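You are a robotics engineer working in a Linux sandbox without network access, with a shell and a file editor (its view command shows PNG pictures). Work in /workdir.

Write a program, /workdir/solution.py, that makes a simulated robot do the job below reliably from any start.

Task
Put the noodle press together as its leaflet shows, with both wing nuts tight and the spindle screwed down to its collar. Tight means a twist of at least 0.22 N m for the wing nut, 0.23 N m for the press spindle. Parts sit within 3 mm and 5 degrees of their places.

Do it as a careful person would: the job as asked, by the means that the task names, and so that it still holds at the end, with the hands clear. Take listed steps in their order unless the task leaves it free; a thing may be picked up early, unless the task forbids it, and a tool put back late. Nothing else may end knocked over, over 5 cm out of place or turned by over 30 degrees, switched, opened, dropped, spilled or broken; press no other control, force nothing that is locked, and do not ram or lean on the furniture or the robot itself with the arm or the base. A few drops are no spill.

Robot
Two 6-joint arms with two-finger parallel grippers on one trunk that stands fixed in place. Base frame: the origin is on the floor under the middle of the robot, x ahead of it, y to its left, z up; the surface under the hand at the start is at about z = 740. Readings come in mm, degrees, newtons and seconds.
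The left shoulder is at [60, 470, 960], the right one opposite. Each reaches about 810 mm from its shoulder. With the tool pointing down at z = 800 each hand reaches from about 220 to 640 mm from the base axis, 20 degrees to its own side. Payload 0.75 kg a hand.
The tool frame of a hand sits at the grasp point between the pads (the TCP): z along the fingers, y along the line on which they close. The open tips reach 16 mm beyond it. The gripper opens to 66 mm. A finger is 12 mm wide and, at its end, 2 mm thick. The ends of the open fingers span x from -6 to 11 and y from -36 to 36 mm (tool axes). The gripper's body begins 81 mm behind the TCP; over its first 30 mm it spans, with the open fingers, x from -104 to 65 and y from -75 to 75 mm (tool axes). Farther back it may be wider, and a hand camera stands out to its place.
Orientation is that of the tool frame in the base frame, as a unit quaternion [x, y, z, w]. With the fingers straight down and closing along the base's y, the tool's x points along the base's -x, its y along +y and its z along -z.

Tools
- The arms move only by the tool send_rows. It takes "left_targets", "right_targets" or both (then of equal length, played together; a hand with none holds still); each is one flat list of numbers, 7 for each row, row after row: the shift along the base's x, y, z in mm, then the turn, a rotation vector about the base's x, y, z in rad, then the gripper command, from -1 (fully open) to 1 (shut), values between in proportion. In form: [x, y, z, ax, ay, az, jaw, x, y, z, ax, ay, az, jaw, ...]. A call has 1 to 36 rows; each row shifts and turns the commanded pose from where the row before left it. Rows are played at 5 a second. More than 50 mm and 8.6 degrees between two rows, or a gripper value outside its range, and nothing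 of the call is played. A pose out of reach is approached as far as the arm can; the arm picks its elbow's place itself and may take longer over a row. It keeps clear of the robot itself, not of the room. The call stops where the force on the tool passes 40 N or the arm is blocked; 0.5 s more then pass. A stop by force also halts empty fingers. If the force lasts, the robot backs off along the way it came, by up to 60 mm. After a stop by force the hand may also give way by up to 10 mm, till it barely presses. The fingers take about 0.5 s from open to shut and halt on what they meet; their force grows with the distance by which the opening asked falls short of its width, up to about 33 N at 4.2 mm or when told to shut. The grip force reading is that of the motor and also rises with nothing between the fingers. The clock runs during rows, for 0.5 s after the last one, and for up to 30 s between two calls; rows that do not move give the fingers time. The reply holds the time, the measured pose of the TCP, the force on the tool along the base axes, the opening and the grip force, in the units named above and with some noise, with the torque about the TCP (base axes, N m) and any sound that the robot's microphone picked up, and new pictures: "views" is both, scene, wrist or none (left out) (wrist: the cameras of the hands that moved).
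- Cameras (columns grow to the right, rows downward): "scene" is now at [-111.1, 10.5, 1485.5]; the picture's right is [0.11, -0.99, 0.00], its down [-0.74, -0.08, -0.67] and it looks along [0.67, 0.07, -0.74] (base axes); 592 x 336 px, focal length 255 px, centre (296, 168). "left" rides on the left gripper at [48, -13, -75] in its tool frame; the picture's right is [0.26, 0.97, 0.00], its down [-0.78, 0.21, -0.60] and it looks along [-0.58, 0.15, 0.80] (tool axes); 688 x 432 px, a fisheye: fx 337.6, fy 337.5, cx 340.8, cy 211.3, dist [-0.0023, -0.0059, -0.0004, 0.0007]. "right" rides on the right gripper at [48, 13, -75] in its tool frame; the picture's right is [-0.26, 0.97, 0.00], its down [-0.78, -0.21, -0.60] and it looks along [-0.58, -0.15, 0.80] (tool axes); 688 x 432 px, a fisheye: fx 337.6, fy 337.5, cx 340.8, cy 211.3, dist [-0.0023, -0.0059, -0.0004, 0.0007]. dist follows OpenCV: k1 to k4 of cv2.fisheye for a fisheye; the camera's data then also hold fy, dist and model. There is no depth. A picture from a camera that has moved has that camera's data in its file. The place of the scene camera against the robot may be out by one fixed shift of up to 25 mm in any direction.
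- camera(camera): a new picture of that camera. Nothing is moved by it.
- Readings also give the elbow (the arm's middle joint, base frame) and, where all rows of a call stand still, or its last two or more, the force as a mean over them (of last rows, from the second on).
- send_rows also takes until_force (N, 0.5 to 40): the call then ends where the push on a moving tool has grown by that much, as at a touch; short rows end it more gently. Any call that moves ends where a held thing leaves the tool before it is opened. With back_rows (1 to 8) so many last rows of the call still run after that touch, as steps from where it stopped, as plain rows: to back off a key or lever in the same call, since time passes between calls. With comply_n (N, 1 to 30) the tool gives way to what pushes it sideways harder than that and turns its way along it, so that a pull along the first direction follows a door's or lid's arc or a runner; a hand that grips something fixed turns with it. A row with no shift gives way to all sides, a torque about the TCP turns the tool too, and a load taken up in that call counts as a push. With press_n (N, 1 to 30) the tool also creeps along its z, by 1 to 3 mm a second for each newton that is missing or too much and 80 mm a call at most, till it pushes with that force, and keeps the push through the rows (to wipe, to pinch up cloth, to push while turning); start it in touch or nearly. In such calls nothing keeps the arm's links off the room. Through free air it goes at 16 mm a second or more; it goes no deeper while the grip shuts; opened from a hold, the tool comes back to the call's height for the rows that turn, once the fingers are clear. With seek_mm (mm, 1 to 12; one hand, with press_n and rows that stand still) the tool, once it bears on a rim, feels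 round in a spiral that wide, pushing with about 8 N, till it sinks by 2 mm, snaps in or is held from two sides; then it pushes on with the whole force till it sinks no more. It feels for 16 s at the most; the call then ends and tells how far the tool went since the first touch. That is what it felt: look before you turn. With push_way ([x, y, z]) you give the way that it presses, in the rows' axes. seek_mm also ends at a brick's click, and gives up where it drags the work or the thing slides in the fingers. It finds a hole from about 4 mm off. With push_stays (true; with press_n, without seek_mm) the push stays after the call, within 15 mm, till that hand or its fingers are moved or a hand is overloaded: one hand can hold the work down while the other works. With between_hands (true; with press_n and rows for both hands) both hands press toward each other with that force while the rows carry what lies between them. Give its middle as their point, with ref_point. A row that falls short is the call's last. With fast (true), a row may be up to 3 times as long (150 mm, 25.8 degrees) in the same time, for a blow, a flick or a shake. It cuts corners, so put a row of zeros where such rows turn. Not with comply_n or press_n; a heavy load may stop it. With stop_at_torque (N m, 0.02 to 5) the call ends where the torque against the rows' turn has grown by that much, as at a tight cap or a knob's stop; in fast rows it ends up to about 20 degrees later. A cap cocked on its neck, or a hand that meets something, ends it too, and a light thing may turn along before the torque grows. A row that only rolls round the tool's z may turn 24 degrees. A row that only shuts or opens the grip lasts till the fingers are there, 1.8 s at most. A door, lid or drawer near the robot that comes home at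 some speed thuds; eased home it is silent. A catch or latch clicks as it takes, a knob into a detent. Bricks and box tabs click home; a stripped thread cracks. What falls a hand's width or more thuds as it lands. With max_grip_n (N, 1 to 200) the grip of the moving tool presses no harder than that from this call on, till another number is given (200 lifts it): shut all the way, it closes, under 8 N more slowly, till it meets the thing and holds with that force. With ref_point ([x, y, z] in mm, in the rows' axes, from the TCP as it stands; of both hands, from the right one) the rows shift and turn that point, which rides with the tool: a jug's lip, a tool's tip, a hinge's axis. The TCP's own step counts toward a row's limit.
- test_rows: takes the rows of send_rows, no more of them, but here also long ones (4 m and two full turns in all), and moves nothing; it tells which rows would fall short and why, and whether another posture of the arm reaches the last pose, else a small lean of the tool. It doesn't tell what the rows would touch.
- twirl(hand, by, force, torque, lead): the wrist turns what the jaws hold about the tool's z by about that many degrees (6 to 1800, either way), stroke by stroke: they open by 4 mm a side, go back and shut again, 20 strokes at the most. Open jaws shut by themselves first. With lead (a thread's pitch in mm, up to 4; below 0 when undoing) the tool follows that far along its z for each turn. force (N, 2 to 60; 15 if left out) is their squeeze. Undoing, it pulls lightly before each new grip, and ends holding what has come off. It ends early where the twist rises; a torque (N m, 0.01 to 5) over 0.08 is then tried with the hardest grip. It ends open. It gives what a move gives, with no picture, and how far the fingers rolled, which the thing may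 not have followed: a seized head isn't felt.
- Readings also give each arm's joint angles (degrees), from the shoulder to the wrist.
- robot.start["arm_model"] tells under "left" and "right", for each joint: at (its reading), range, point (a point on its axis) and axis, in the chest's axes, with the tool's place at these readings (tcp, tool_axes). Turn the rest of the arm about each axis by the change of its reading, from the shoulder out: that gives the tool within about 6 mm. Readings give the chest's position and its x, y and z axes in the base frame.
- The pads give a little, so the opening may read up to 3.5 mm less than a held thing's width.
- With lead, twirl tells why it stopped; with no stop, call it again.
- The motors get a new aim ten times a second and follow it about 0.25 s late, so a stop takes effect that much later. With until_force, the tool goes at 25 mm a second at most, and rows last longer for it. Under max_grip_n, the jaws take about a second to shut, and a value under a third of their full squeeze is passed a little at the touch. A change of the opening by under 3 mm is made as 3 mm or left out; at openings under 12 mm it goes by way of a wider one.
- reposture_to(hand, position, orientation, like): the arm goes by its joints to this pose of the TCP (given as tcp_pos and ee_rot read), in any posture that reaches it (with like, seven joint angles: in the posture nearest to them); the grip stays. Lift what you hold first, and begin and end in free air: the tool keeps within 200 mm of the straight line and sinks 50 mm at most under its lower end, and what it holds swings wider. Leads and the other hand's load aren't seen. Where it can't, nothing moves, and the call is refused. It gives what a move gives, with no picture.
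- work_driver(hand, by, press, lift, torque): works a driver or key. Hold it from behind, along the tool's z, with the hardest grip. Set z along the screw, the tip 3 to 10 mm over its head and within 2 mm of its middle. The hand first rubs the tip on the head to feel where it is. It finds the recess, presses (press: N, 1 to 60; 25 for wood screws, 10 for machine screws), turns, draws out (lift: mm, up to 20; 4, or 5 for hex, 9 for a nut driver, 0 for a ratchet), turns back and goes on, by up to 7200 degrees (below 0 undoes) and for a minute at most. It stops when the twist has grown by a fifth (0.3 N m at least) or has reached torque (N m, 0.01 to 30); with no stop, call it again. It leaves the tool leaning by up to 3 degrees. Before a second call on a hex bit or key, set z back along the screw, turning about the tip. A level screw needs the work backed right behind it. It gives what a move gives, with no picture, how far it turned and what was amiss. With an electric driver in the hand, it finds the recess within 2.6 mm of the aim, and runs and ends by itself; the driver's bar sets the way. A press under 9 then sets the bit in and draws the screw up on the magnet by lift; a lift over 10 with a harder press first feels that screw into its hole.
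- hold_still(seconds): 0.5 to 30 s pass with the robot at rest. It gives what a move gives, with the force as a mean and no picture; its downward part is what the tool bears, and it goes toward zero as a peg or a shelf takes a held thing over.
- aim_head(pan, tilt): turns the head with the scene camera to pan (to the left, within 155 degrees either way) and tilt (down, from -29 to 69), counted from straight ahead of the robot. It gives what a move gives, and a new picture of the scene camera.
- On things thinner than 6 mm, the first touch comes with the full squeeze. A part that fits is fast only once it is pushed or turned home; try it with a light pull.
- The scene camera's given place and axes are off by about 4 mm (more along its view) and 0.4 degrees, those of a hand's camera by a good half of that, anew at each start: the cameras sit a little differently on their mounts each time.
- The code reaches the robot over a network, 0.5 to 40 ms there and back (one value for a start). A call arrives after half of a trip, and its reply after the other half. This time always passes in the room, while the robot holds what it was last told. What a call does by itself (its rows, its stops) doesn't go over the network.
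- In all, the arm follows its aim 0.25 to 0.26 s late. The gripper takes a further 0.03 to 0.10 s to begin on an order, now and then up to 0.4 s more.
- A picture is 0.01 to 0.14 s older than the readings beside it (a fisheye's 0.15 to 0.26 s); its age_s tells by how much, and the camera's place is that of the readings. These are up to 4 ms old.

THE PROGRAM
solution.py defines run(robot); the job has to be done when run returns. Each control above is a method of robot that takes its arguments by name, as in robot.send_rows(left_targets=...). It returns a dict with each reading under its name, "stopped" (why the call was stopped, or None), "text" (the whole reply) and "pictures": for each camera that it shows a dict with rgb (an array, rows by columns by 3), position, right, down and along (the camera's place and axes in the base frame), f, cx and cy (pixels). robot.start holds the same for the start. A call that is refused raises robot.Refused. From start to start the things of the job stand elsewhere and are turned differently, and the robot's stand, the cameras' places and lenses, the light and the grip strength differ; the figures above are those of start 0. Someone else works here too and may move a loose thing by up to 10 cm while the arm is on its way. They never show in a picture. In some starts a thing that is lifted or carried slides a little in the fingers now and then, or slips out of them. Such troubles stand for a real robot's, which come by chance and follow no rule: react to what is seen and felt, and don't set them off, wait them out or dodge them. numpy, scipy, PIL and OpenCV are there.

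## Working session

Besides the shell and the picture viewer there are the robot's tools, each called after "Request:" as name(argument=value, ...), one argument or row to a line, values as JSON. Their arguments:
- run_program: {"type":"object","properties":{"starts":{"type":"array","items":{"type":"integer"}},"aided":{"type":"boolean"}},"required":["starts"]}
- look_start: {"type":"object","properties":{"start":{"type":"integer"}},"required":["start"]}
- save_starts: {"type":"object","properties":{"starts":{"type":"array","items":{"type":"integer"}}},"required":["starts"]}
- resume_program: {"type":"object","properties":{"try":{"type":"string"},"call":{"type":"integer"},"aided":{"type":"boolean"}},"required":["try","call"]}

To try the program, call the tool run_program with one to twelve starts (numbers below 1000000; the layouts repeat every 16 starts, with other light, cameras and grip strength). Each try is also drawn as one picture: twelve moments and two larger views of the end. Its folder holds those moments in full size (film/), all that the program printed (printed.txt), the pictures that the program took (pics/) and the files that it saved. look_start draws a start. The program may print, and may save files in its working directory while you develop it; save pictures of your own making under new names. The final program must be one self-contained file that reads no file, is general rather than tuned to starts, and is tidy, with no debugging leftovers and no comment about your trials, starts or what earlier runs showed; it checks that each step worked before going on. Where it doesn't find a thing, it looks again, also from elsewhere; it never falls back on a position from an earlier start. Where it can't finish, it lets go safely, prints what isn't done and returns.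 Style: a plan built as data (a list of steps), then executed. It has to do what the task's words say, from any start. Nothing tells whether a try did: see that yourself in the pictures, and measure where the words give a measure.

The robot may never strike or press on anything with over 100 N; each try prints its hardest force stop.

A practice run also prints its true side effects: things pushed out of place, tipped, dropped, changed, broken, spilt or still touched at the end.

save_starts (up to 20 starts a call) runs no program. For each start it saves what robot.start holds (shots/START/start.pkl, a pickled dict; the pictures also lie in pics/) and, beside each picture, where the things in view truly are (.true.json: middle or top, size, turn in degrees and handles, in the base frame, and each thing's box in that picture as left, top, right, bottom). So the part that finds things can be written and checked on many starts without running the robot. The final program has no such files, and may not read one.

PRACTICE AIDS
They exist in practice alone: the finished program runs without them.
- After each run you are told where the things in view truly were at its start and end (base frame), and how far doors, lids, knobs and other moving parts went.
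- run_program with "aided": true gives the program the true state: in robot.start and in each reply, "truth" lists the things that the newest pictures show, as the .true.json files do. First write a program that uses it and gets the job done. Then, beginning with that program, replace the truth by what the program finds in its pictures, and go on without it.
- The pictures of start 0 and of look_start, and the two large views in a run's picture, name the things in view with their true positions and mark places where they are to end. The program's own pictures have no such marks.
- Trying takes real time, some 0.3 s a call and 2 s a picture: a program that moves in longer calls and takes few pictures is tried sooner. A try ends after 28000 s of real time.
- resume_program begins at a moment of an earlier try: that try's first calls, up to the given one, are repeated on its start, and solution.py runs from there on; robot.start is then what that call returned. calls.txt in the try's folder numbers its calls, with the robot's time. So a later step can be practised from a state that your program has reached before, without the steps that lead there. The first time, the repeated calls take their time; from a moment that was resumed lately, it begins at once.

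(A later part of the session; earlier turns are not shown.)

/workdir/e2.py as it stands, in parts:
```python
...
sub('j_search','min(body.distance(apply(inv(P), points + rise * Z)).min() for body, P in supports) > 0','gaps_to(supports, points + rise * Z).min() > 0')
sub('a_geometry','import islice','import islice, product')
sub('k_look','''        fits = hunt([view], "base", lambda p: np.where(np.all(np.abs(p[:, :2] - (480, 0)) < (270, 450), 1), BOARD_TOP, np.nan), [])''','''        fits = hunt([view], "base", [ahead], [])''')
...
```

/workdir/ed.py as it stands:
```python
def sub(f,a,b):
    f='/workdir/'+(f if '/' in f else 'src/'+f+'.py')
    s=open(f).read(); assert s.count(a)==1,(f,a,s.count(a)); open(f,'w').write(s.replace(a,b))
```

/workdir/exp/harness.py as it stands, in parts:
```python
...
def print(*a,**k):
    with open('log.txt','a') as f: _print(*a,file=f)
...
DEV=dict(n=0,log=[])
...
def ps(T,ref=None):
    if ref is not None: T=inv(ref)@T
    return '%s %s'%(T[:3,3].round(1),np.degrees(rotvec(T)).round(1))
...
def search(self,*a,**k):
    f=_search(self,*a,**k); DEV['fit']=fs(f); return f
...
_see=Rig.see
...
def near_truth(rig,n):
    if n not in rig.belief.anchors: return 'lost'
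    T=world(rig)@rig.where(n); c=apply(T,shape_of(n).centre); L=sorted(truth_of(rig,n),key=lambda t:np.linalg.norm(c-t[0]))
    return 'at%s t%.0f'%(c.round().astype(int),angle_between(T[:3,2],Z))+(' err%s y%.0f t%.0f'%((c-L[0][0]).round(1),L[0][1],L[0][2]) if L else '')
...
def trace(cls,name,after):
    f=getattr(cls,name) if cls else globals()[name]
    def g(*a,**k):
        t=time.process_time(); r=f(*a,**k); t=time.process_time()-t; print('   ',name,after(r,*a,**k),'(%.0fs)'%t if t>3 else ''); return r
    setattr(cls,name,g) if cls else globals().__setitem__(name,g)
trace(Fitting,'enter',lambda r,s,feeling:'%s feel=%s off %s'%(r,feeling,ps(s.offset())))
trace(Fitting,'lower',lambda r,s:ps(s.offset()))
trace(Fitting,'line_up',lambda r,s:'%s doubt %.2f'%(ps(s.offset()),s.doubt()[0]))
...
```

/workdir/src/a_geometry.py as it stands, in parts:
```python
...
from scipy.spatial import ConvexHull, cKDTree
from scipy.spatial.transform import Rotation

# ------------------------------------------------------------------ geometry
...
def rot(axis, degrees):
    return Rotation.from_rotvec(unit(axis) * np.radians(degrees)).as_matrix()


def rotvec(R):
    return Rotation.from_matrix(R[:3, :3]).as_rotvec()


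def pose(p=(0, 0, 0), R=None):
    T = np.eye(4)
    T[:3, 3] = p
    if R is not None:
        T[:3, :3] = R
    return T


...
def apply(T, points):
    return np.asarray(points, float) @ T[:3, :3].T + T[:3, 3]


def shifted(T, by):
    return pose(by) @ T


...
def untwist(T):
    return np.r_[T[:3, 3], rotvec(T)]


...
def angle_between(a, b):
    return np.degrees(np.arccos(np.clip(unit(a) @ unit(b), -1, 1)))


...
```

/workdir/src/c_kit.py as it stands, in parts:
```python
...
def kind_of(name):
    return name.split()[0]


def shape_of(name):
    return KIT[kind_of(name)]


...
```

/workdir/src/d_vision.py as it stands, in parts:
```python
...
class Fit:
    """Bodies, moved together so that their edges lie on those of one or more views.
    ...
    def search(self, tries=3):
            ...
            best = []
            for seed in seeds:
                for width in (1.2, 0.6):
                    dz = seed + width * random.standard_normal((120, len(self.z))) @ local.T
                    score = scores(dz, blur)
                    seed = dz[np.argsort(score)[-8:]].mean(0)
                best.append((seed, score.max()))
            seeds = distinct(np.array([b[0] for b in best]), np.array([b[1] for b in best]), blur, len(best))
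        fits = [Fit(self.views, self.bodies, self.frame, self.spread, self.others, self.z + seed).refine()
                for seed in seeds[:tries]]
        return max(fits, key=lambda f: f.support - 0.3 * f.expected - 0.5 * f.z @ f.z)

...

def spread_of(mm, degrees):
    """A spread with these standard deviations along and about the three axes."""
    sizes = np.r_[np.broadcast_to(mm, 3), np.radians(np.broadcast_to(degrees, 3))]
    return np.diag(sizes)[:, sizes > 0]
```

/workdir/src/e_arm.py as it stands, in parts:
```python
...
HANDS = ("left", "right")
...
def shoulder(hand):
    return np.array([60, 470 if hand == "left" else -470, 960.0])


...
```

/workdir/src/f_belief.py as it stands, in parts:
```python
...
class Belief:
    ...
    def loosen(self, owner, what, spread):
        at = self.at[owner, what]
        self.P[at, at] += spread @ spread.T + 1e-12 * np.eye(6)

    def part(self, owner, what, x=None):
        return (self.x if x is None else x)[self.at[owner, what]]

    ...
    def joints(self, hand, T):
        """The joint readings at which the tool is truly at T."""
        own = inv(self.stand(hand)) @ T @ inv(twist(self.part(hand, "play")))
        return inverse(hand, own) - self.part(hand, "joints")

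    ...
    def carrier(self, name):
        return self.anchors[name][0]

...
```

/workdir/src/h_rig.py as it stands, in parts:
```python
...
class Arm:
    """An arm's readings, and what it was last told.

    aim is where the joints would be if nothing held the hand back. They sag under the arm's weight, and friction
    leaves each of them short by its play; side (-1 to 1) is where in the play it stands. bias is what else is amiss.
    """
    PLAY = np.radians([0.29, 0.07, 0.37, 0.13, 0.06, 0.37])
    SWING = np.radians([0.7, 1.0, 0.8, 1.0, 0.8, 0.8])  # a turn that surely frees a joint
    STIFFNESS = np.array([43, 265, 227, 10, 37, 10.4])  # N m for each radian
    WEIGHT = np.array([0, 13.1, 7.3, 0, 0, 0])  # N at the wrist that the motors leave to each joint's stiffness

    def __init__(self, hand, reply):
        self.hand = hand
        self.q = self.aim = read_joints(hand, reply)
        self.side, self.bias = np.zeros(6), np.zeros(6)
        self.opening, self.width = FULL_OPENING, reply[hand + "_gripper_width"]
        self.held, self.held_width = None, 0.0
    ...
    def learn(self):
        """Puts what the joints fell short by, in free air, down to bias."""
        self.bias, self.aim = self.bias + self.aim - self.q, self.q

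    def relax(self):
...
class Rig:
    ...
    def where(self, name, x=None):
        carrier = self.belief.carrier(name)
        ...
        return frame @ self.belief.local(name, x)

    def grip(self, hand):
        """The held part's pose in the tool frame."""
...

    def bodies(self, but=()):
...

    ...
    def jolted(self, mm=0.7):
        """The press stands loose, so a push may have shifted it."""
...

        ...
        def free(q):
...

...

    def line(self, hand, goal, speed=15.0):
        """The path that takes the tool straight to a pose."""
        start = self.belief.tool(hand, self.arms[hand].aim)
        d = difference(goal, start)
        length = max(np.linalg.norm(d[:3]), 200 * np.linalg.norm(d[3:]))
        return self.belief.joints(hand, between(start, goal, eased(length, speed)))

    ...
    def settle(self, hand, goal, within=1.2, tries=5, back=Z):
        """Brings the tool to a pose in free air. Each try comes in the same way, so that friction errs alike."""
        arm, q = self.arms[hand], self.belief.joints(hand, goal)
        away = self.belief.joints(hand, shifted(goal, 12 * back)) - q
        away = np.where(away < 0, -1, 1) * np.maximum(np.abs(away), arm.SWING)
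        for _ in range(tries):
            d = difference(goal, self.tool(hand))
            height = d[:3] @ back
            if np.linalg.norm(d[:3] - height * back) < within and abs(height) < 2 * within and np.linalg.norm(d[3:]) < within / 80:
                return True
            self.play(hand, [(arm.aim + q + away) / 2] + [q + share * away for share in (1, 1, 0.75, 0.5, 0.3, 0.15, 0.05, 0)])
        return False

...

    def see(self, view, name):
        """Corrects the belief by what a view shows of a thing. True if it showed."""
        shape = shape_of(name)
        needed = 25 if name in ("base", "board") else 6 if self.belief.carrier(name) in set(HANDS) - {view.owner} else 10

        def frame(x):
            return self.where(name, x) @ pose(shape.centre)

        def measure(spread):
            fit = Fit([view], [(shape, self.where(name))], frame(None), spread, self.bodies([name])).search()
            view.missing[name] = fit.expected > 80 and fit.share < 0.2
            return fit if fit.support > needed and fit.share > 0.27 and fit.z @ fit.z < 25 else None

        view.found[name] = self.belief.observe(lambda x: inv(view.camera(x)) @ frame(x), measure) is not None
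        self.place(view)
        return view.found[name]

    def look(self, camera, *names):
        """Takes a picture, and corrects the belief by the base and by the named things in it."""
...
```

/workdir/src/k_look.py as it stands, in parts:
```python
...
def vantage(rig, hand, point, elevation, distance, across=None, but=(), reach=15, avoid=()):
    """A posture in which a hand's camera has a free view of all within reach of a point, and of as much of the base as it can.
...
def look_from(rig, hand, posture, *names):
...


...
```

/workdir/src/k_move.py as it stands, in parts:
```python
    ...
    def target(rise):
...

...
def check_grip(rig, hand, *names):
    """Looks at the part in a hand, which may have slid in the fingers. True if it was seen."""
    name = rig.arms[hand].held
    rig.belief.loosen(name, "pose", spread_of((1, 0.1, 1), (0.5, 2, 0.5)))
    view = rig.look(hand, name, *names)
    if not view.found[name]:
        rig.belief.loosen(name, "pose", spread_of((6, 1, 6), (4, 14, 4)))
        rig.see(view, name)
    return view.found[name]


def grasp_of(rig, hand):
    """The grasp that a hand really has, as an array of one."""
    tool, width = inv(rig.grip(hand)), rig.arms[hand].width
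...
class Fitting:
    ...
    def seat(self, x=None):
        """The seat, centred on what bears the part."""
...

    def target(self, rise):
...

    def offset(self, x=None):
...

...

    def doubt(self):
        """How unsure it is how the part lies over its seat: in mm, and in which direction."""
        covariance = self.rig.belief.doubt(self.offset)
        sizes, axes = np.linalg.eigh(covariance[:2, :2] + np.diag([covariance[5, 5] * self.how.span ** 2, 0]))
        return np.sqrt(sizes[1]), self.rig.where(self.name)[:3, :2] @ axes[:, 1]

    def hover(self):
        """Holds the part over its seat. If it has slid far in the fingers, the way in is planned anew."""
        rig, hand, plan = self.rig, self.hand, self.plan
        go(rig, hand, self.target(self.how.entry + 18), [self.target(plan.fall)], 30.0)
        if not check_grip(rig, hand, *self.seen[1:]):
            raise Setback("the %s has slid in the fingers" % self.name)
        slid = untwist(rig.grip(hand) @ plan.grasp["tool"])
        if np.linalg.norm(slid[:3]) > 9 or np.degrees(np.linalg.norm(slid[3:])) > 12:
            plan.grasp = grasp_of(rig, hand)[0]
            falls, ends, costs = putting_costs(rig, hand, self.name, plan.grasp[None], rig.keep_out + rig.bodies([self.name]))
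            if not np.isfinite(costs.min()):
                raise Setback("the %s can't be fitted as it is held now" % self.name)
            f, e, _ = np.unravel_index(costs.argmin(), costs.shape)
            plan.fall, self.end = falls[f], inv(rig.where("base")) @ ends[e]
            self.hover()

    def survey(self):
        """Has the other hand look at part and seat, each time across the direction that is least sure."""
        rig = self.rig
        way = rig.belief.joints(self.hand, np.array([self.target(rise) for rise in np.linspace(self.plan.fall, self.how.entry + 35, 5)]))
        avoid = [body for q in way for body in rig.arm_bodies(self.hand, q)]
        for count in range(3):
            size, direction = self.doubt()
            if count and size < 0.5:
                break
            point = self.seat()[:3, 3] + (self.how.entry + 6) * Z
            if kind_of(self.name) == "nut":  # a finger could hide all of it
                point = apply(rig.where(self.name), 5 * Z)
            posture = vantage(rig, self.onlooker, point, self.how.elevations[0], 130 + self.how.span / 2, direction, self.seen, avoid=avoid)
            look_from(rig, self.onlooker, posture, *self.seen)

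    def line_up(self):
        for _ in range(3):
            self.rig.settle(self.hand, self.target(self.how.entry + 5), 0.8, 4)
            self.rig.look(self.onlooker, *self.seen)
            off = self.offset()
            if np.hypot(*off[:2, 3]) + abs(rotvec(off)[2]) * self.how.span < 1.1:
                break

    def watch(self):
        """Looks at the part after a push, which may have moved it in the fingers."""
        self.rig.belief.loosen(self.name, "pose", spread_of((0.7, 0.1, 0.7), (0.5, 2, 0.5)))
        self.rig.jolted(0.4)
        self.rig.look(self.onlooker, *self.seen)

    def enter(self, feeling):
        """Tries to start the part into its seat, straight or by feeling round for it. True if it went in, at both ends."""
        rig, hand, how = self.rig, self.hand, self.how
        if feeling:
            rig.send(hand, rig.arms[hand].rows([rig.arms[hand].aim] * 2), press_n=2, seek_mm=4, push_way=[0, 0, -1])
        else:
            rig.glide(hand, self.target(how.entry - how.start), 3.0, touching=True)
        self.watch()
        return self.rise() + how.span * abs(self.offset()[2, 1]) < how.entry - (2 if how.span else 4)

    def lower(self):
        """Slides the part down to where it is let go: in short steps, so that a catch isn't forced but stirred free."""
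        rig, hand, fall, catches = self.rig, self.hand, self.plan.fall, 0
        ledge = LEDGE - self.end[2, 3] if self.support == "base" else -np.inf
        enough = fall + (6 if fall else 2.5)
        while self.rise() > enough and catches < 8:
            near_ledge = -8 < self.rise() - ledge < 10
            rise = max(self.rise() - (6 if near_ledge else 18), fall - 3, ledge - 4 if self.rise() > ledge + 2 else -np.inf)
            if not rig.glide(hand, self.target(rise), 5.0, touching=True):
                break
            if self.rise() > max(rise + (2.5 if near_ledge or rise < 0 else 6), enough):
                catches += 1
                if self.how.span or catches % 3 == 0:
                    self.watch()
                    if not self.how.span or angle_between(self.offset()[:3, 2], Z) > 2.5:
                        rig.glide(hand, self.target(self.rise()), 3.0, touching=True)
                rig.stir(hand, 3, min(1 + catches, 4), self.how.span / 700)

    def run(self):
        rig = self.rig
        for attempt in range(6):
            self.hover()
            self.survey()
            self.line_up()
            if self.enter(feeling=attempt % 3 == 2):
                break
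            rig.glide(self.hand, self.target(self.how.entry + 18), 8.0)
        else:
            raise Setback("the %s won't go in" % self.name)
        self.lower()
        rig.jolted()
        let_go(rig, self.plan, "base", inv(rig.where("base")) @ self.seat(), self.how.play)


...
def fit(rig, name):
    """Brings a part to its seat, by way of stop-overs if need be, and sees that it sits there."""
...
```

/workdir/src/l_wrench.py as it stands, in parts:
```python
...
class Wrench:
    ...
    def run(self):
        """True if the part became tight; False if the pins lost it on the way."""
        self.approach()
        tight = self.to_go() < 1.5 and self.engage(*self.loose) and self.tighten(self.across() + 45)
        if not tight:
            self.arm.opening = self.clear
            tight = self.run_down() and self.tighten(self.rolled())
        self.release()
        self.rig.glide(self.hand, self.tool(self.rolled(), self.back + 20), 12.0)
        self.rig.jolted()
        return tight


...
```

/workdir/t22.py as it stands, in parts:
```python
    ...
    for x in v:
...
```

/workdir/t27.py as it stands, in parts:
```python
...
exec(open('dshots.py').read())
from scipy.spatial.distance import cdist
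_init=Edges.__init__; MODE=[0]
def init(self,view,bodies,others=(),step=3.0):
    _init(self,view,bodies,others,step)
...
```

```bash
cd /workdir && python3 - <<'E'
from ed import sub
sub('a_geometry','''from scipy.spatial.transform import Rotation
''','''from scipy.spatial.distance import cdist
from scipy.spatial.transform import Rotation
''')
sub('d_vision','''        fits = [Fit(self.views, self.bodies, self.frame''','''        fits = [type(self)(self.views, self.bodies, self.frame''')
sub('d_vision','''def spread_of(mm, degrees):''','''class LoadFit(Fit):
    """A fit of a held part. Edges that fall together share their weight: else the part would be drawn to lie edge-on."""

    def edges(self, step=3.0):
        found = super().edges(step)
        for e, _ in found:
            e.weight = e.weight / np.maximum(1 - cdist(e.uv, e.uv) / step, 0).sum(1)
        return found


def spread_of(mm, degrees):''')
sub('h_rig','''        self.bias, self.aim = self.bias + self.aim - self.q, self.q
''','''        self.bias, self.aim = np.clip(self.bias + self.aim - self.q, -self.MOST_BIAS, self.MOST_BIAS), self.q
''')
sub('h_rig','''    STIFFNESS = np.array''','''    MOST_BIAS = np.radians(3.0)
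    STIFFNESS = np.array''')
sub('h_rig','''    def line(self, hand, goal, speed=15.0):
        """The path that takes the tool straight to a pose."""
        start = self.belief.tool(hand, self.arms[hand].aim)
''','''    def reachable(self, hand, tool):
        """A tool pose, leant toward the shoulder if it would stretch the elbow: a straight arm can't be steered."""
        lean = rot(np.cross(shoulder(hand) - tool[:3, 3], tool[:3, 2]), 0.25)
        for _ in range(120):
            if np.degrees(self.belief.joints(hand, tool)[2]) > 27:
                break
            tool = pose(tool[:3, 3], lean @ tool[:3, :3])
        return tool

    def line(self, hand, goal, speed=15.0):
        """The path that takes the tool straight to a pose."""
        start, goal = self.belief.tool(hand, self.arms[hand].aim), self.reachable(hand, goal)
''')
sub('h_rig','''        arm, q = self.arms[hand], self.belief.joints(hand, goal)
        away = self.belief.joints(hand, shifted(goal, 12 * back)) - q
''','''        arm, goal = self.arms[hand], self.reachable(hand, goal)
        q = self.belief.joints(hand, goal)
        away = self.belief.joints(hand, self.reachable(hand, shifted(goal, 12 * back))) - q
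''')
sub('h_rig','''    def see(self, view, name):
        """Corrects the belief by what a view shows of a thing. True if it showed."""
        shape = shape_of(name)
        needed = 25 if name in ("base", "board") else 6 if self.belief.carrier(name) in set(HANDS) - {view.owner} else 10
''','''    def see(self, view, name, share=0.27):
        """Corrects the belief by what a view shows of a thing. True if that share of its edges showed."""
        shape, held = shape_of(name), self.belief.carrier(name) in HANDS
        needed = 25 if name in ("base", "board") else 5 if held and self.belief.carrier(name) != view.owner else 10
''')
sub('h_rig','''            fit = Fit([view], [(shape, self.where(name))], frame(None), spread, self.bodies([name])).search()
''','''            fit = (LoadFit if held else Fit)([view], [(shape, self.where(name))], frame(None), spread, self.bodies([name])).search()
''')
sub('h_rig','''fit.share > 0.27 and fit.z''','''fit.share > share and fit.z''')
sub('k_move','''    name = rig.arms[hand].held
    rig.belief.loosen(name, "pose", spread_of((1, 0.1, 1), (0.5, 2, 0.5)))
    view = rig.look(hand, name, *names)
    if not view.found[name]:
        rig.belief.loosen(name, "pose", spread_of((6, 1, 6), (4, 14, 4)))
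        rig.see(view, name)
    return view.found[name]
''','''    name = rig.arms[hand].held
    before = rig.belief.part(name, "pose").copy()
    rig.belief.loosen(name, "pose", spread_of((1, 0.1, 1), (0.5, 2, 0.5)))
    view = rig.look(hand, name, *names)
    if not view.found[name]:
        rig.belief.loosen(name, "pose", spread_of((6, 1, 6), (4, 14, 4)))
        rig.see(view, name)
    slid = rig.belief.part(name, "pose") - before
    rig.belief.loosen(name, "pose", 0.6 * slid[:, None])  # from so near, one view may mislead
    return view.found[name]
''')
sub('k_move','''    def doubt(self):
        """How unsure''','''    def beside(self):
        """How far the part, or an end of it, is off its way in."""
        off = self.offset()
        return np.hypot(*off[:2, 3]) + abs(rotvec(off)[2]) * self.how.span

    def doubt(self):
        """How unsure''')
sub('k_move','''        """Holds the part over its seat. If it has slid far in the fingers, the way in is planned anew."""''','''        """Holds the part over its seat for both hands to look at. If it has slid far in the fingers, the way in is planned anew."""''')
sub('k_move','''        slid = untwist(rig.grip(hand) @ plan.grasp["tool"])
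        if np.linalg.norm(slid[:3]) > 9 or np.degrees(np.linalg.norm(slid[3:])) > 12:
''','''        self.survey()
        slid, start = untwist(rig.grip(hand) @ plan.grasp["tool"]), self.target(self.how.entry)
        askew = angle_between(rig.reachable(hand, start)[:3, 2], start[:3, 2])
        if np.linalg.norm(slid[:3]) > 9 or np.degrees(np.linalg.norm(slid[3:])) > 12 or askew > 3:
''')
sub('k_move','''        for count in range(3):
            size, direction = self.doubt()
            if count and size < 0.5:
                break
            point = self.seat()[:3, 3] + (self.how.entry + 6) * Z
            if kind_of(self.name) == "nut":  # a finger could hide all of it
                point = apply(rig.where(self.name), 5 * Z)
            posture = vantage(rig, self.onlooker, point, self.how.elevations[0], 130 + self.how.span / 2, direction, self.seen, avoid=avoid)
            look_from(rig, self.onlooker, posture, *self.seen)

    def line_up(self):
        for _ in range(3):
            self.rig.settle(self.hand, self.target(self.how.entry + 5), 0.8, 4)
            self.rig.look(self.onlooker, *self.seen)
            off = self.offset()
            if np.hypot(*off[:2, 3]) + abs(rotvec(off)[2]) * self.how.span < 1.1:
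                break
''','''        point, direction = self.seat()[:3, 3] + (self.how.entry + 6) * Z, self.doubt()[1]
        if kind_of(self.name) == "nut":  # a finger could hide all of it
            point = apply(rig.where(self.name), 5 * Z)
        for _ in range(3):
            posture = vantage(rig, self.onlooker, point, self.how.elevations[0], 130 + self.how.span / 2, direction, self.seen, avoid=avoid)
            view = self.refind(look_from(rig, self.onlooker, posture, *self.seen))
            size, direction = self.doubt() if view.found[self.name] else (np.inf, point - view.pose[:3, 3])
            if size < 0.5:
                break

    def refind(self, view):
        """If the part isn't where it should be in a view, looks whether it shows plainly farther off."""
        belief = self.rig.belief
        if not view.found[self.name]:
            doubts = belief.P.copy()
            belief.loosen(self.name, "pose", spread_of((4, 3, 4), (3, 10, 3)))
            if not self.rig.see(view, self.name, share=0.5):
                belief.P = doubts
        return view

    def line_up(self):
        for _ in range(3):
            self.rig.settle(self.hand, self.target(self.how.entry + 5), 0.8, 4)
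            self.refind(self.rig.look(self.onlooker, *self.seen))
            if self.beside() < 1.1:
                break
''')
sub('k_move','''        self.rig.jolted(0.4)
        self.rig.look(self.onlooker, *self.seen)
''','''        self.rig.jolted(0.4)
        self.refind(self.rig.look(self.onlooker, *self.seen))
''')
sub('k_move','''        """Slides the part down to where it is let go: in short steps, so that a catch isn't forced but stirred free."""''','''        """Slides the part down to where it is let go: in short steps, so that a catch isn't forced but stirred free.

        False if the part has come off its way.
        """''')
sub('k_move','''                    self.watch()
                    if not self.how.span or''','''                    self.watch()
                    if self.beside() > 12:
                        return False
                    if not self.how.span or''')
sub('k_move','''self.how.span / 700)

''','''self.how.span / 700)
        return True

''')
sub('k_move','''            self.hover()
            self.survey()
            self.line_up()
            if self.enter(feeling=attempt % 3 == 2):
                break''','''            self.hover()
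            self.line_up()
            if self.enter(feeling=attempt % 3 == 2) and self.lower():
                break''')
sub('k_move','''        self.lower()
        rig.jolted()''','''        rig.jolted()''')
E
sed -n '1,62p' src/i_grasps.py; sed -n '/^def ease/,/^def stop_overs/p' src/i_grasps.py; grep -n "def see" exp/*.py fuzz.py
```

```text
# -------------------------------------------------------------------- grasps
PAD = np.array([3.5, 0, 8.0])  # the middle of a finger's end, in the tool frame
# A grasp, in the part's frame: the tool's pose as the fingers begin to shut (first) and once they hold; the part's width there;
# the fingers' opening before; and whether it holds the part exactly enough to fit it, or only serves to move it.
GRASP = np.dtype([("first", float, (4, 4)), ("tool", float, (4, 4)), ("cost", float), ("width", float), ("opening", float), ("fits", bool)])
STOP_OVER = 2.5  # the cost of setting a part down on the way
UPRIGHT, ON_SIDE, OVER = np.eye(3), rot(X, 90), rot(X, 180)


def spins(count):
    return np.array([pose(R=rot(Z, 360 * k / count)) for k in range(count)])


def resting(shape, R, point):
    """The pose of a shape, turned by R, whose middle is over a point and whose underside is level with it."""
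    return pose(point - R @ shape.centre + Z * (R[2] @ shape.centre - (shape.corners @ R[2]).min()), R)


def pinches(points, width, opening, leans, closing=X, approach=-Z, fits=True):
    """Grasps with the pads at one of the (x, y, z, cost) points, the tool leaning about the closing line."""
    leans = sorted({sign * lean for lean in leans for sign in (1, -1)})
    upright = np.c_[np.cross(closing, approach), closing, approach]
    tools = [(pose(point[:3], rot(closing, lean) @ upright) @ pose(-PAD), point[3] + 0.3 * (lean / 60) ** 2) for point in points for lean in leans]
    return np.array([(tool, tool, cost, width, opening, fits) for tool, cost in tools], GRASP)


class Handling:
    """How a kind of part is held and fitted.

    turns: how often it is alike in a full turn; length: given if its two ends are alike; rests: how it can lie, besides upright;
    topples: tilts from which it falls upright; sink: how much lower than the grasp the fingertips feel for what it lies on;
    entry: how far over its seat it begins to go in; start: how far it is sent in at first; slack: its play in its seat;
    falls: the least and the most that it may be let go over its seat; span: how far its holes are from its middle;
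    elevations: from how high it is best seen going in, and once it is in; shows: the least share of its edges that then show.
    """

    def __init__(self, kind, grasps, turns, entry, elevations, shows, slack, start=10, falls=(0, 0), span=0, length=0, rests=(),
                 topples=(), sink=0):
        grasps = np.concatenate(grasps)
        self.grasps = grasps[PALM_CLOUD.clearance(grasps["tool"], [(KIT[kind], np.eye(4))]) > 4]
        self.turns, self.entry, self.elevations, self.falls, self.span, self.sink = turns, entry, elevations, falls, span, sink
        self.start, self.shows, self.rests, self.topples = start, shows, [UPRIGHT, *rests], list(topples)
        self.play = spread_of((slack, slack, 0.5), (0.3, 0.3, 0.3))
        self.likes = spins(turns)
        if length:
            self.likes = np.vstack([self.likes, self.likes @ about(length / 2 * Z, OVER)])


HANDLING = {kind: Handling(kind, **how) for kind, how in {
    "cradle": dict(grasps=[pinches([(x, 0, z, 0.1 * (z - 10)) for x in (-27.6, 27.6) for z in (10.5, 12.5)], 6.7, 26, range(0, 51, 5)),
                           *(pinches([(24, y, 7, abs(y) / 100) for y in (-30, 0, 30)], 14, 32, range(0, 56, 5), closing, -X, False)
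                             for closing in (Z, -Z))],
                   turns=2, entry=135, start=7, elevations=(10, 30), shows=0.4, slack=0.3, falls=(0, 100), span=ROD, topples=[rot(Y, 45)], sink=2.5),
    "die": dict(grasps=[pinches([(0, 0, 19, 0)], 58, 66, range(0, 71, 5)),
                        pinches([(x, 0, 21, 0.8) for x in (-27, 27)], 4, 20, range(0, 56, 5), fits=False),
                        pinches([(0, 0, 11, 0)], 58, 66, range(115, 181, 5), fits=False)],
                turns=24, entry=8, elevations=(22, 30), shows=0.3, slack=0.4, topples=[rot(X, 70)]),
    "barrel": dict(grasps=[pinches([(0, 0, 63, 0), (0, 0, 50, 0.1)], 48.8, 66, range(0, 91, 10))],
                   turns=24, entry=15.5, elevations=(20, 30), shows=0.38, slack=1.0, length=75, rests=[ON_SIDE]),
    "piston": dict(grasps=[pinches([(0, 0, 52, 0)], 41, 58, range(0, 91, 10)),
def ease(rig, hand, parts, grasps, rises, bodies, slack=np.inf):
    """What it costs to hold parts at these poses by these grasps, at each of some rises and those before it.

    The result is rises x parts x grasps. The fingers are open by the slack, or as for taking the part.
    """
    tools = (parts[:, None] @ grasps["tool"]).reshape(-1, 4, 4)
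    opening = np.tile(np.minimum(grasps["opening"], grasps["width"] + slack), len(parts))
    cost, room = np.where(tools[:, 2, 2] < -0.1, 0.0, np.inf), np.full((2, len(tools)), ROOMY)
    first, costs = None, []
    for rise in rises:
        q = rig.belief.joints(hand, pose(rise * Z) @ tools)
        first = q if first is None else first
        cost = np.maximum(cost, strain(q) + np.where(np.abs(q - first).max(1) < 1.2, 0, np.inf))
        ok = np.flatnonzero(np.isfinite(cost) & (room.min(0) > 0))
        if len(ok):
            room[:, ok] = np.minimum(room[:, ok], hand_clearance(*rig.belief.links(hand, q[ok]), opening[ok], bodies))
        costs.append(np.where(room.min(0) > 0, cost + 0.8 * np.exp(-np.maximum(room, 0) / [[2], [6]]).sum(0), np.inf))
    return np.reshape(costs, (len(rises), len(parts), len(grasps)))


class Carry:
    """A way to move a part: with this hand, taking it as if it stood at start, by this grasp, to end.

    fall is how far over its seat it is let go, or None if end is only a stop-over; retreat is how far the hand then rises.
    """

    def __init__(self, cost, name, hand, start, grasp, end, fall=None):
        self.cost, self.name, self.hand, self.start, self.grasp, self.end, self.fall = cost, name, hand, start, grasp, end, fall
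        self.retreat = 30 if fall is None else max(handling(name).entry - fall, 25)


def lift_for(rig, name):
    """How far a part has to be lifted straight up to be free."""
    cloud, bodies = PART_CLOUDS[kind_of(name)], rig.bodies([name])
    rises = np.arange(25, 220, 5.0)
    room = cloud.clearance(np.array([shifted(rig.where(name), rise * Z) for rise in rises]), bodies)
    return rises[np.argmax(room > 10)]


def taking_costs(rig, name, bodies):
    """Grasps and, for each hand, what it costs to take a part by them, as if it lay in each of its like poses."""
    how, rises = handling(name), np.linspace(max(lift_for(rig, name), 55), 0, 4)
    parts = rig.where(name) @ how.likes

    def costs_of(grasps):
        before = grasps.copy()
        before["tool"] = grasps["first"]
        costs = {hand: ease(rig, hand, parts, before, rises, bodies)[-1] + grasps["cost"] for hand in HANDS}
        for hand, missed in rig.misses:
            costs[hand] += np.exp(-np.sum(((parts[:, None] @ grasps["first"] - missed) / [0.5, 0.5, 0.5, 30]) ** 2, (2, 3)))
        return grasps, costs

    grasps, costs = costs_of(how.grasps)
    return (grasps, costs) if min(cost.min() for cost in costs.values()) < 2 else costs_of(np.r_[grasps, rough_grasps(rig, name)])


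def putting_costs(rig, hand, name, grasps, bodies):
    """The heights at which a part may be let go, the ways round in which it fits, and the costs: falls x ends x grasps."""
    how = handling(name)
    ends = seat_of(rig, name) @ spins(2 if how.span else 24)
    falls = np.unique(np.linspace(*how.falls, 1 + int(np.ceil(np.ptp(how.falls) / 10))))[::-1]
    costs = ease(rig, hand, ends, grasps, np.r_[np.arange(how.entry + 20, falls[0] + 5, -25), falls], bodies, 10)[-len(falls):]
    return falls, ends, costs + (falls - falls[-1])[:, None, None] / 50 + np.where(grasps["fits"], 0, np.inf)


def plan_carry(rig, name, later=None):
    """The best way to bring a part to its seat or, failing that, to a spot from which it can be brought there.

    If its turn only comes later, when these bodies are about, then it is always brought to such a spot.
    """
    how, bodies = handling(name), rig.keep_out + rig.bodies([name])
    grasps, taking = taking_costs(rig, name, bodies)

    def carry_by(hand, k, cost, end, fall=None):
        start = rig.where(name) @ how.likes[taking[hand][:, k].argmin()] @ grasps[k]["first"] @ inv(grasps[k]["tool"])
        return Carry(cost, name, hand, start, grasps[k], end, fall)

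    plans, onward_costs = [], {}
    for hand in HANDS:
        falls, ends, putting = putting_costs(rig, hand, name, how.grasps, later or bodies)
        onward_costs[hand] = putting.min((0, 1)) + how.grasps["cost"]
        cost = taking[hand].min(0)[:len(how.grasps)] + putting + (np.inf if later else 0)
        f, e, k = np.unravel_index(cost.argmin(), cost.shape)
        plans.append(carry_by(hand, k, cost[f, e, k], ends[e], falls[f]))
    takes = {hand: cheapest(taking[hand].min(0)) for hand in HANDS}
    puts = {hand: cheapest(onward_costs[hand], 100) for hand in HANDS}
    for rests, steady in stop_overs(rig, name):
        if min(plan.cost for plan in plans) < STOP_OVER + 1.5 or not any(map(len, takes.values())):
            break

        def there(hand, chosen, around):
            alike = (rests[:, None] @ how.likes).reshape(-1, 4, 4)
            return ease(rig, hand, alike, grasps[chosen], (50, 0), around)[-1].reshape(len(rests), len(how.likes), -1)

        onward = np.full(len(rests), 6 + angle_between(rests[0, :3, 2], Z) / 45)  # with one more stop-over
        for hand in HANDS if steady else ():
            cost = there(hand, puts[hand], later or bodies) + onward_costs[hand][puts[hand]]
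            onward = np.minimum(onward, cost.min((1, 2), initial=np.inf))
        for hand in filter(lambda hand: len(takes[hand]), HANDS):
            cost = there(hand, takes[hand], bodies) + taking[hand].min(0)[takes[hand]] + onward[:, None, None] + STOP_OVER
            r, s, k = np.unravel_index(cost.argmin(), cost.shape)
            plans.append(carry_by(hand, takes[hand][k], cost[r, s, k], rests[r] @ how.likes[s]))
    plan = min(plans, key=lambda plan: plan.cost)
    if not np.isfinite(plan.cost):
        raise Setback("there is no way to take the " + name)
    return plan


def cheapest(costs, most=24):
    order = np.argsort(costs)[:most]
    return order[np.isfinite(costs[order])]


def has_room(rig, name, poses):
    """Whether a part at these poses lies wholly on the board, clear of all else."""
    on_board = np.array([rig.inland(apply(T, shape_of(name).corners)).min() > 6 for T in poses])
    return on_board & (PART_CLOUDS[kind_of(name)].clearance(poses, rig.keep_out[1:] + rig.bodies([name, "board"])) > 8)


def stop_overs(rig, name, count=4):
exp/harness.py:54:def see(self,view,name):
```

```bash
cd /workdir && python3 - <<'E'
s=open('exp/harness.py').read()
s=s.replace('''def see(self,view,name):
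    r=_see(self,view,name); view.__dict__.setdefault('tried',{})[name]=DEV['fit']; return r''','''def see(self,view,name,**k):
    r=_see(self,view,name,**k); view.__dict__.setdefault('tried',{})[name]=DEV['fit']
    if k: print('    refind',name,r,DEV['fit'],near_truth(self,name))
    return r''')
s=s.replace("trace(Fitting,'lower',lambda r,s:ps(s.offset()))","trace(Fitting,'lower',lambda r,s:ps(s.offset())+' ASTRAY'*(not r))")
open('exp/harness.py','w').write(s)
E
python3 wr3.py 050 | cut -c1-260; python3 t22.py 050 | tail -15 | cut -c1-200; sed -n '/=== STEP 1 /,/=== END 1 /p' runs/050_start86/log.txt | grep -v "look" | cut -c1-150
```

```text
050_start82 
  10: S-0.9,y11 Al6||||||||||||| 4@26(z3,1)! F(z4,d2,w21) {10..28 rise@10 max 0.61@28 d2 z4 w23} S-8.3,y-22
  11: S-1.4,y-169 Ar14|||||||||||| 3@109(z5,-5)! F(z3,d2,w21) {93..109 rise@102 max 0.60@109 d3 z4 w23} S-8.9,y168
  12: S0.6,y88 Al16|||||||||||| 3@81(z4,-7)! F(z-1,d4,w42) {65..92 rise@82 max 0.60@92 d2 z1 w44} S-8.3,y90
050_start86 
  10: S-1.5,y134 Al22| 7@125(z2,25)| 8@-54(z2,15) 8@126(z0,15)| 7@-55(z3,19)|||||||||| 3@81(z-0,-4)! F(z4,d1,w21) {66..81 rise@75 max 0.69@81 d1 z4 w23} S-10.,y106
  11: S-1.3,y149 Ar8||||||||||||| 3@-35(z-2,14)! F(z1,d2,w22) {-36..-34 rise@-36 max 0.63@-35 d3 z1 w23} S-9.2,y117
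  12: S0.5,y46 Ar18||||||||||||| 4@28(z-10,6)! F(z0,d2,w42) {12..42 rise@29 max 1.01@42 d2 z-4 w44} S-8.6,y46
050_start87 
050_start89 
  10: S-1.5,y103 Al16|||||||||||| 3@98(z4,-4)! F(z1,d1,w21) {82..101 rise@92 max 0.62@101 d2 z3 w23} S-9.1,y80
  11: S-1.1,y101 Ar2||||||||||||| 2@23(z7,-5)! F(z2,d1,w21) {7..17 rise@16 max 0.68@17 d1 z2 w19} S-8.5,y69
  12: S0.2,y45 Ar12||||||||||||| 3@39(z3,1)! F(z-1,d1,w42) {23..49 rise@38 max 0.80@49 d2 z-1 w43} S-9.3,y45
050_start93 
  10: S-2.1,y118 Al6||||||||||||| 3@98(z-1,-0)! F(z2,d1,w21) {82..97 rise@95 max 0.55@97 d1 z3 w23} S-9.3,y94
  11: S-1.3,y105 Al20| 7@5(z15,20) 6@65(z15,7) 6@125(z16,25)|| 6@125(z-2,18)| 6@125(z-3,16)|| 2@85(z-4,-11)! F(z1,d3,w20) {69..112 rise@- max 0.16@99 d2 z3 w21} S-5.3,y58 Al20| 6@65(z12,11) 7@125(z12,5)| 7@65(z12,13) 9@125(z11,8) S-6.7,y116 Al20| F(z9,d0,w21) 
  12: S0.1,y44 Al16|||||||||||| 4@125(z2,10)! F(z-0,d4,w42) {118..131 rise@125 max 0.65@131 d2 z1 w43} S-9.,y50
050_start94 
  10: S-1.1,y3 Al16| 7@124(z-2,19)|| 3@125(z0,4)! F(z1,d0,w21) {109..151 rise@- max 0.16@133 d1 z1 w21} S-3.,y-167 Al16|||||||| 5@65(z-6,16)! F(z-2,d4,w25) X(z-2,d4,w25) S-7.6,y-39 Al16| F(z4,d2,w21) {24..64 rise@- max 0.16@40 d3 z8 w21} F(z6,d2,w21) {48..90 r
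  11: S-1.1,y126 Ar12||||||||||||| 3@-9(z5,-6)! F(z1,d2,w21) {-26..-2 rise@-18 max 0.65@-2 d3 z2 w25} S-8.8,y97
  12: S-0.,y44 Ar24||||||||||||| 4@35(z-7,10)! F(z2,d4,w42) {29..50 rise@36 max 1.12@50 d4 z1 w43} S-9.5,y44
    (1.12, 'False', '050_start87', ' 124 258x 251x 250x 238x')
    (0.79, 'False', '050_start87', ' 134 109 100 107 173')
die 5 doubt [0.58 0.63 0.68] Counter({'True': 5})
barrel 5 doubt [0.6  0.64 0.74] Counter({'True': 5})
piston 9 doubt [0.66 0.73 0.84] Counter({'True': 5, 'False': 4})
    (0.73, 'False', '050_start89', ' 71 21x 59 49')
    (0.98, 'False', '050_start89', ' 62 24x 22x 22x 17x')
    (0.71, 'False', '050_start93', ' 53 57 80 60 65')
    (0.81, 'False', '050_start94', ' 86 51 74')
sleeve 10 doubt [0.59 0.63 0.7 ] Counter({'True': 10})
bar 5 doubt [0.69 0.95 1.38] Counter({'True': 5})
nut 11 doubt [0.61 0.73 0.78] Counter({'True': 10, 'False': 1})
    (0.65, 'False', '050_start86', ' 102 49 84 22 15')
    (0.85, 'True', '050_start94', ' 73 11 29 11 11')
spindle 5 doubt [0.6  0.71 0.78] Counter({'True': 5})
=== STEP 1 find the parts
    hunt stand 62/0.43[ 578 -317  750] -10/0.26[ 618 -277  751] (4s)
    lay stand at[ 578 -315  775] t0 err[ 0.8 -0.2  0.2] y-90 t0 dz2.2 
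    hunt bar 436/0.78[485 190 749] -162/0.05[547  71 768] (12s)
    lay bar at[482 191 760] t0 err[0.2 0.9 0.2] y-90 t0 dz2.7 
    hunt cradle 559/0.81[394 190 750] -211/0.09[544  65 783] (24s)
    lay cradle at[392 191 759] t0 err[-0.2  1.2  0.1] y-90 t0 dz2.5 
    hunt die 87/0.55[642 236 750] -61/0.14[643 225 757] 
    lay die at[639 238 764] t0 err[1.  1.1 0. ] y146 t0 dz2.5 
    hunt barrel 158/0.70[528 345 739] -91/0.11[ 566 -186  777] (16s)
    lay barrel at[525 346 778] t0 err[1.  1.9 0.5] y110 t0 dz1.2 
    hunt piston 79/0.65[566 265 751] -64/0.11[523 246 772] (12s)
    lay piston at[563 267 781] t0 err[ 0.7  2.  -0.2] y-90 t0 dz0.7 
    hunt nut left 2/0.30[613 234 761] -41/0.16[ 543 -249  770] (7s)
    hunt nut right 2/0.30[613 234 761] -41/0.16[ 543 -249  770] (7s)
    hunt nut left 1/0.30[613 233 761] -45/0.14[ 543 -251  770] (7s)
    hunt nut left  (3s)
    examine nut left False (4s)
    hunt nut left -3/0.26[ 541 -371  761] -12/0.20[ 541 -376  762] (3s)
    examine nut left False (4s)
    hunt nut left 4/0.32[ 648 -263  758] -28/0.13[ 542 -323  770] (5s)
    hunt nut left 56/0.53[ 648 -264  759] -20/0.19[ 616 -275  762] (3s)
    lay nut left at[ 649 -251  761] t90 err[0.8 0.1 0. ] y172 t90 dz2.2 
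    examine nut left True (4s)
    hunt nut right 1/0.30[613 233 761] -45/0.14[ 543 -251  770] (6s)
    hunt nut right 2/0.31[620 213 761] -13/0.23[614 253 762] (3s)
    examine nut right False (4s)
    hunt nut right -1/0.29[ 561 -396  760] -9/0.22[ 541 -374  759] (4s)
    examine nut right False (4s)
    hunt nut right -0/0.28[618 218 760] -20/0.19[ 542 -377  769] (5s)
    hunt nut right -11/0.24[ 612 -371  765] -11/0.24[ 612 -371  765] (5s)
    examine nut right False (6s)
    hunt nut right 48/0.50[ 664 -343  757] 43/0.49[ 664 -343  758] 
    lay nut right at[ 675 -342  761] t90 err[0.9 0.8 0. ] y84 t90 dz3.7 
    examine nut right True (3s)
=== END 1 True 385 s sim 595 real
```

```bash
cd /workdir && cat src/l_wrench.py; python3 wr3.py 050_start93 | sed -n 3p; python3 wr3.py 050_start94 | sed -n 2p
```

```text
# ------------------------------------------------------------------- screwing
class Wrench:
    """Screws a wing nut or the spindle down: the two fingers are the pins of a wrench, which the tool's roll turns.

    That also works with the tool leaning, as it must at the far end of the arm's reach.
    """
    # loose, firm: the height on the part, once it is down, at which the pins bear, and their opening: to run it down and to tighten it;
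    # depth: how far their tips reach past that height; clear, back: the opening and the retreat that free them for the way back;
    # wings: the part's axis that they push on; pitch and travel: of the thread; step: degrees for each row
    KINDS = {"nut": dict(loose=(9, 24), firm=(3.5, 21), depth=1.5, clear=34, back=33, wings=0, pitch=1.25, travel=7, step=7.2),
             "spindle": dict(loose=(75, 42), firm=(73, 42), depth=20.5, clear=42, back=52, wings=1, pitch=1.5, travel=8.5, step=4)}
    END, SWEEP, LIMIT = 125, 250, 170  # rolls: where a stroke ends, how long it is, and how far the wrist may go
    TIGHT = 0.39  # N m over the twist that it runs with; some is lost between fingers and wings, and more as the tool leans

    def __init__(self, rig, name):
        self.rig, self.name = rig, name
        self.__dict__.update(self.KINDS[kind_of(name)])
        self.running = []  # the twist at the end of each free stroke
        self.overshoot = 0.0  # how much deeper than asked the pins come to rest
        self.height = self.loose[0]
        cost, self.hand, self.lean = min(self.stances(), key=lambda stance: stance[0])
        if not np.isfinite(cost):
            raise Setback("the %s is out of reach" % name)
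        self.arm = rig.arms[self.hand]

    def point(self):
        return apply(seat_of(self.rig, self.name), (self.height - self.travel) * Z)

    def to_go(self):
        """How far the part was still up when it was last seen."""
        return self.rig.where(self.name)[2, 3] - seat_of(self.rig, self.name)[2, 3] + self.travel

    def postures(self, hand, lean, back, rolls):
        q = self.rig.belief.joints(hand, pose(self.point(), lean) @ pose((self.depth - 16.3 - back) * Z))
        return np.array([np.r_[q[:5], np.radians(roll)] for roll in rolls])

    def stances(self):
        """(cost, hand, the tool's lean) for all ways to stand over the part."""
        rig, rolls = self.rig, np.linspace(-self.END, self.END, 11)
        bodies = rig.keep_out + rig.bodies([self.name])
        for hand in HANDS:
            out = unit((self.point() - shoulder(hand)) * [1, 1, 0])
            for tilt in range(0, 40, 2):
                lean = rot(np.cross(out, Z), tilt) @ np.c_[-out, np.cross(Z, out), -Z]
                q = np.vstack([self.postures(hand, lean, back, rolls) for back in (0, self.back + 15)])
                room = hand_clearance(*rig.belief.links(hand, q), self.clear, bodies).min()
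                yield strain(q).max() + (tilt / 15) ** 2 + np.exp(-max(room, -3) / 3), hand, lean

    def posture(self, roll, back=0.0):
        return self.postures(self.hand, self.lean, back, [roll])[0]

    def tool(self, roll, back=0.0):
        return self.rig.belief.tool(self.hand, self.posture(roll, back))

    def rolled(self):
        return np.degrees(self.arm.aim[5])

    def off(self):
        """How far the pins are from where they should be."""
        return self.rig.tool(self.hand)[:3, 3] - self.tool(self.rolled())[:3, 3]

    def centred(self):
        return np.hypot(*self.off()[:2]) < 8

    def twist(self):
        return -np.array(self.rig.reply[self.hand + "_wrist_torque"]) @ self.rig.tool(self.hand)[:3, 2]

    def load(self):
        """The twist over and above that of the free strokes."""
        return self.twist() - np.clip(np.median(self.running or [0.15]), 0.08, 0.22)

    def roll(self, to, step, **options):
        rolls = np.linspace(self.rolled(), to, 1 + max(1, int(np.ceil(abs(to - self.rolled()) / step))))[1:]
        return self.rig.play(self.hand, [np.r_[self.arm.aim[:5], np.radians(roll)] for roll in rolls], touching=True, **options)

    def across(self):
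        """The roll at which the fingers stand on either side of the part's wings."""
        wings = self.rig.where(self.name)[:3, self.wings]
        return min(range(-150, 30, 5), key=lambda roll: abs(self.tool(roll)[:3, 1] @ wings))

    def approach(self):
        rig, hand = self.rig, self.hand
        self.arm.opening, self.height = FULL_OPENING, self.loose[0]
        go(rig, hand, self.tool(self.across(), self.back + 15), [self.tool(roll) for roll in np.linspace(-self.END, self.END, 7)])
        rig.anchor(hand)
        rig.belief.loosen(self.name, "pose", spread_of((0.3, 0.3, 0.5), (0.3, 0.3, 10)))
        rig.look(hand, self.name)
        self.arm.opening = self.clear
        rig.settle(hand, self.tool(self.across(), self.back), 1.5, 3, -self.lean[:, 2])

    def engage(self, height, opening):
        """Brings the pins down between the wings. True if they got there."""
        rig, arm, self.height = self.rig, self.arm, height
        for _ in range(2):  # a call ends early when the part is felt to leave the fingers
            if rig.glide(self.hand, self.tool(self.rolled(), self.overshoot), 12.0, touching=True):
                arm.side, arm.opening = np.zeros(6), opening
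                if rig.play(self.hand, [], still=2):
                    return arm.width < opening + 2.5 and self.centred() and self.off()[2] < 9
        return False

    def slacken(self, roll):
        """Rolls with the pins clear of the hub, so that they can't take the part back with them."""
        if self.arm.opening < self.loose[1]:
            self.arm.opening = self.loose[1] + 1
            self.rig.play(self.hand, [])
        self.roll(max(roll, -self.LIMIT), 12)

    def release(self):
        """Takes the pins off the wings, and up."""
        self.slacken(self.rolled() - 24)
        self.arm.opening = self.clear
        for _ in range(3):
            if self.rig.glide(self.hand, self.tool(self.rolled(), self.back), 14.0, touching=True):
                break

    def stroke(self):
        """Turns to the end of the stroke, in pieces so that a pin that catches can't drag the press. True if the part ran freely."""
        for roll in np.arange(self.END, self.rolled() + 20, -60)[::-1]:
            if not (self.roll(roll, self.step, stop_at_torque=0.16) and self.centred() and self.load() < 0.16):
                return False
        self.running.append(self.twist())
        return True

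    def run_down(self):
        """Turns the part stroke by stroke. True if it stopped with the pins still on its wings."""
        for _ in range(int(2 * self.travel / self.pitch) + 6):
            engaged = self.engage(*self.loose)
            self.overshoot = np.clip(self.overshoot - 0.3 * self.off()[2], -4, 7)
            if not (engaged and self.stroke()):
                return engaged and self.centred()
            self.release()
            self.roll(self.END - self.SWEEP, 22)
            self.arm.bias[:5] += 0.3 * (self.arm.aim - self.arm.q)[:5]
        return False

    def tighten(self, contact):
        """Sets the pins deep, and turns on in small steps from about the roll where they meet the wings. True if the part became tight."""
        for _ in range(4):  # leaning pins climb up the wings, and are then set anew
            self.slacken(contact - 18)
            if not self.engage(*self.firm):
                break
            deep, loads = self.off()[2], [0, 0]
            while self.off()[2] < deep + 4 and self.centred():
                self.roll(self.rolled() + (1 if loads[-1] > 0.15 else 2), 2)
                loads.append(self.load())
                if np.mean(loads[-2:]) > self.TIGHT * (1 + 0.6 * np.hypot(*self.lean[:2, 2])):
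                    return True
                if self.rolled() > min(contact + (25 if max(loads[-2:]) < 0.1 else 70), self.LIMIT):
                    return False
            contact = self.rolled()
        return False

    def run(self):
        """True if the part became tight; False if the pins lost it on the way."""
        self.approach()
        tight = self.to_go() < 1.5 and self.engage(*self.loose) and self.tighten(self.across() + 45)
        if not tight:
            self.arm.opening = self.clear
            tight = self.run_down() and self.tighten(self.rolled())
        self.release()
        self.rig.glide(self.hand, self.tool(self.rolled(), self.back + 20), 12.0)
        self.rig.jolted()
        return tight


def screw(rig, name):
    """Puts a nut or the spindle on its thread, screws it tight, and sees that it is all the way down."""
    fit(rig, name)
    wrench = Wrench(rig, name)
    for _ in range(8):
        if wrench.run():
            break
        fit(rig, name)
    else:
        raise Setback("the %s didn't become tight" % name)
    if not seen_in_seat(rig, name) or wrench.to_go() > 1.5:
        raise Setback("the %s is tight, but not down" % name)
  11: S-1.3,y105 Al20| 7@5(z15,20) 6@65(z15,7) 6@125(z16,25)|| 6@125(z-2,18)| 6@125(z-3,16)|| 2@85(z-4,-11)! F(z1,d3,w20) {69..112 rise@- max 0.16@99 d2 z3 w21} S-5.3,y58 Al20| 6@65(z12,11) 7@125(z12,5)| 7@65(z12,13) 9@125(z11,8) S-6.7,y116 Al20| F(z9,d0,w21) X(z9,d0,w21)||| 8@65(z10,11) 7@125(z10,24)| 7@5(z10,19)| 6@65(z9,14) 13@125(z8,19) S-9.3,y111 Al20| F(z2,d1,w21) {54..58 rise@- max 0.10@54 d0 z10 w21} F(z7,d2,w21) {42..42 rise@- max 0.08@42 d1 z11 w21} F(z12,d1,w21) X(z12,d1,w21)| 2@90(z-1,-6)! F(z12,d2,w22) X(z12,d2,w22) S-8.9,y91 Al20| F(z3,d1,w21) {-106..-104 rise@- max 0.09@-104 d1 z9 w21}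 F(z2,d1,w21) {-121..-114 rise@- max 0.09@-114 d2 z7 w21} F(z9,d3,w21) {-130..-97 rise@-107 max 0.68@-98 d2 z4 w20} S-9.1,y80
  10: S-1.1,y3 Al16| 7@124(z-2,19)|| 3@125(z0,4)! F(z1,d0,w21) {109..151 rise@- max 0.16@133 d1 z1 w21} S-3.,y-167 Al16|||||||| 5@65(z-6,16)! F(z-2,d4,w25) X(z-2,d4,w25) S-7.6,y-39 Al16| F(z4,d2,w21) {24..64 rise@- max 0.16@40 d3 z8 w21} F(z6,d2,w21) {48..90 rise@- max 0.15@76 d2 z4 w21}||| 3@28(z-0,-3)! F(z8,d2,w21) {14..36 rise@30 max 0.62@36 d3 z7 w23} S-8.7,y-25
```

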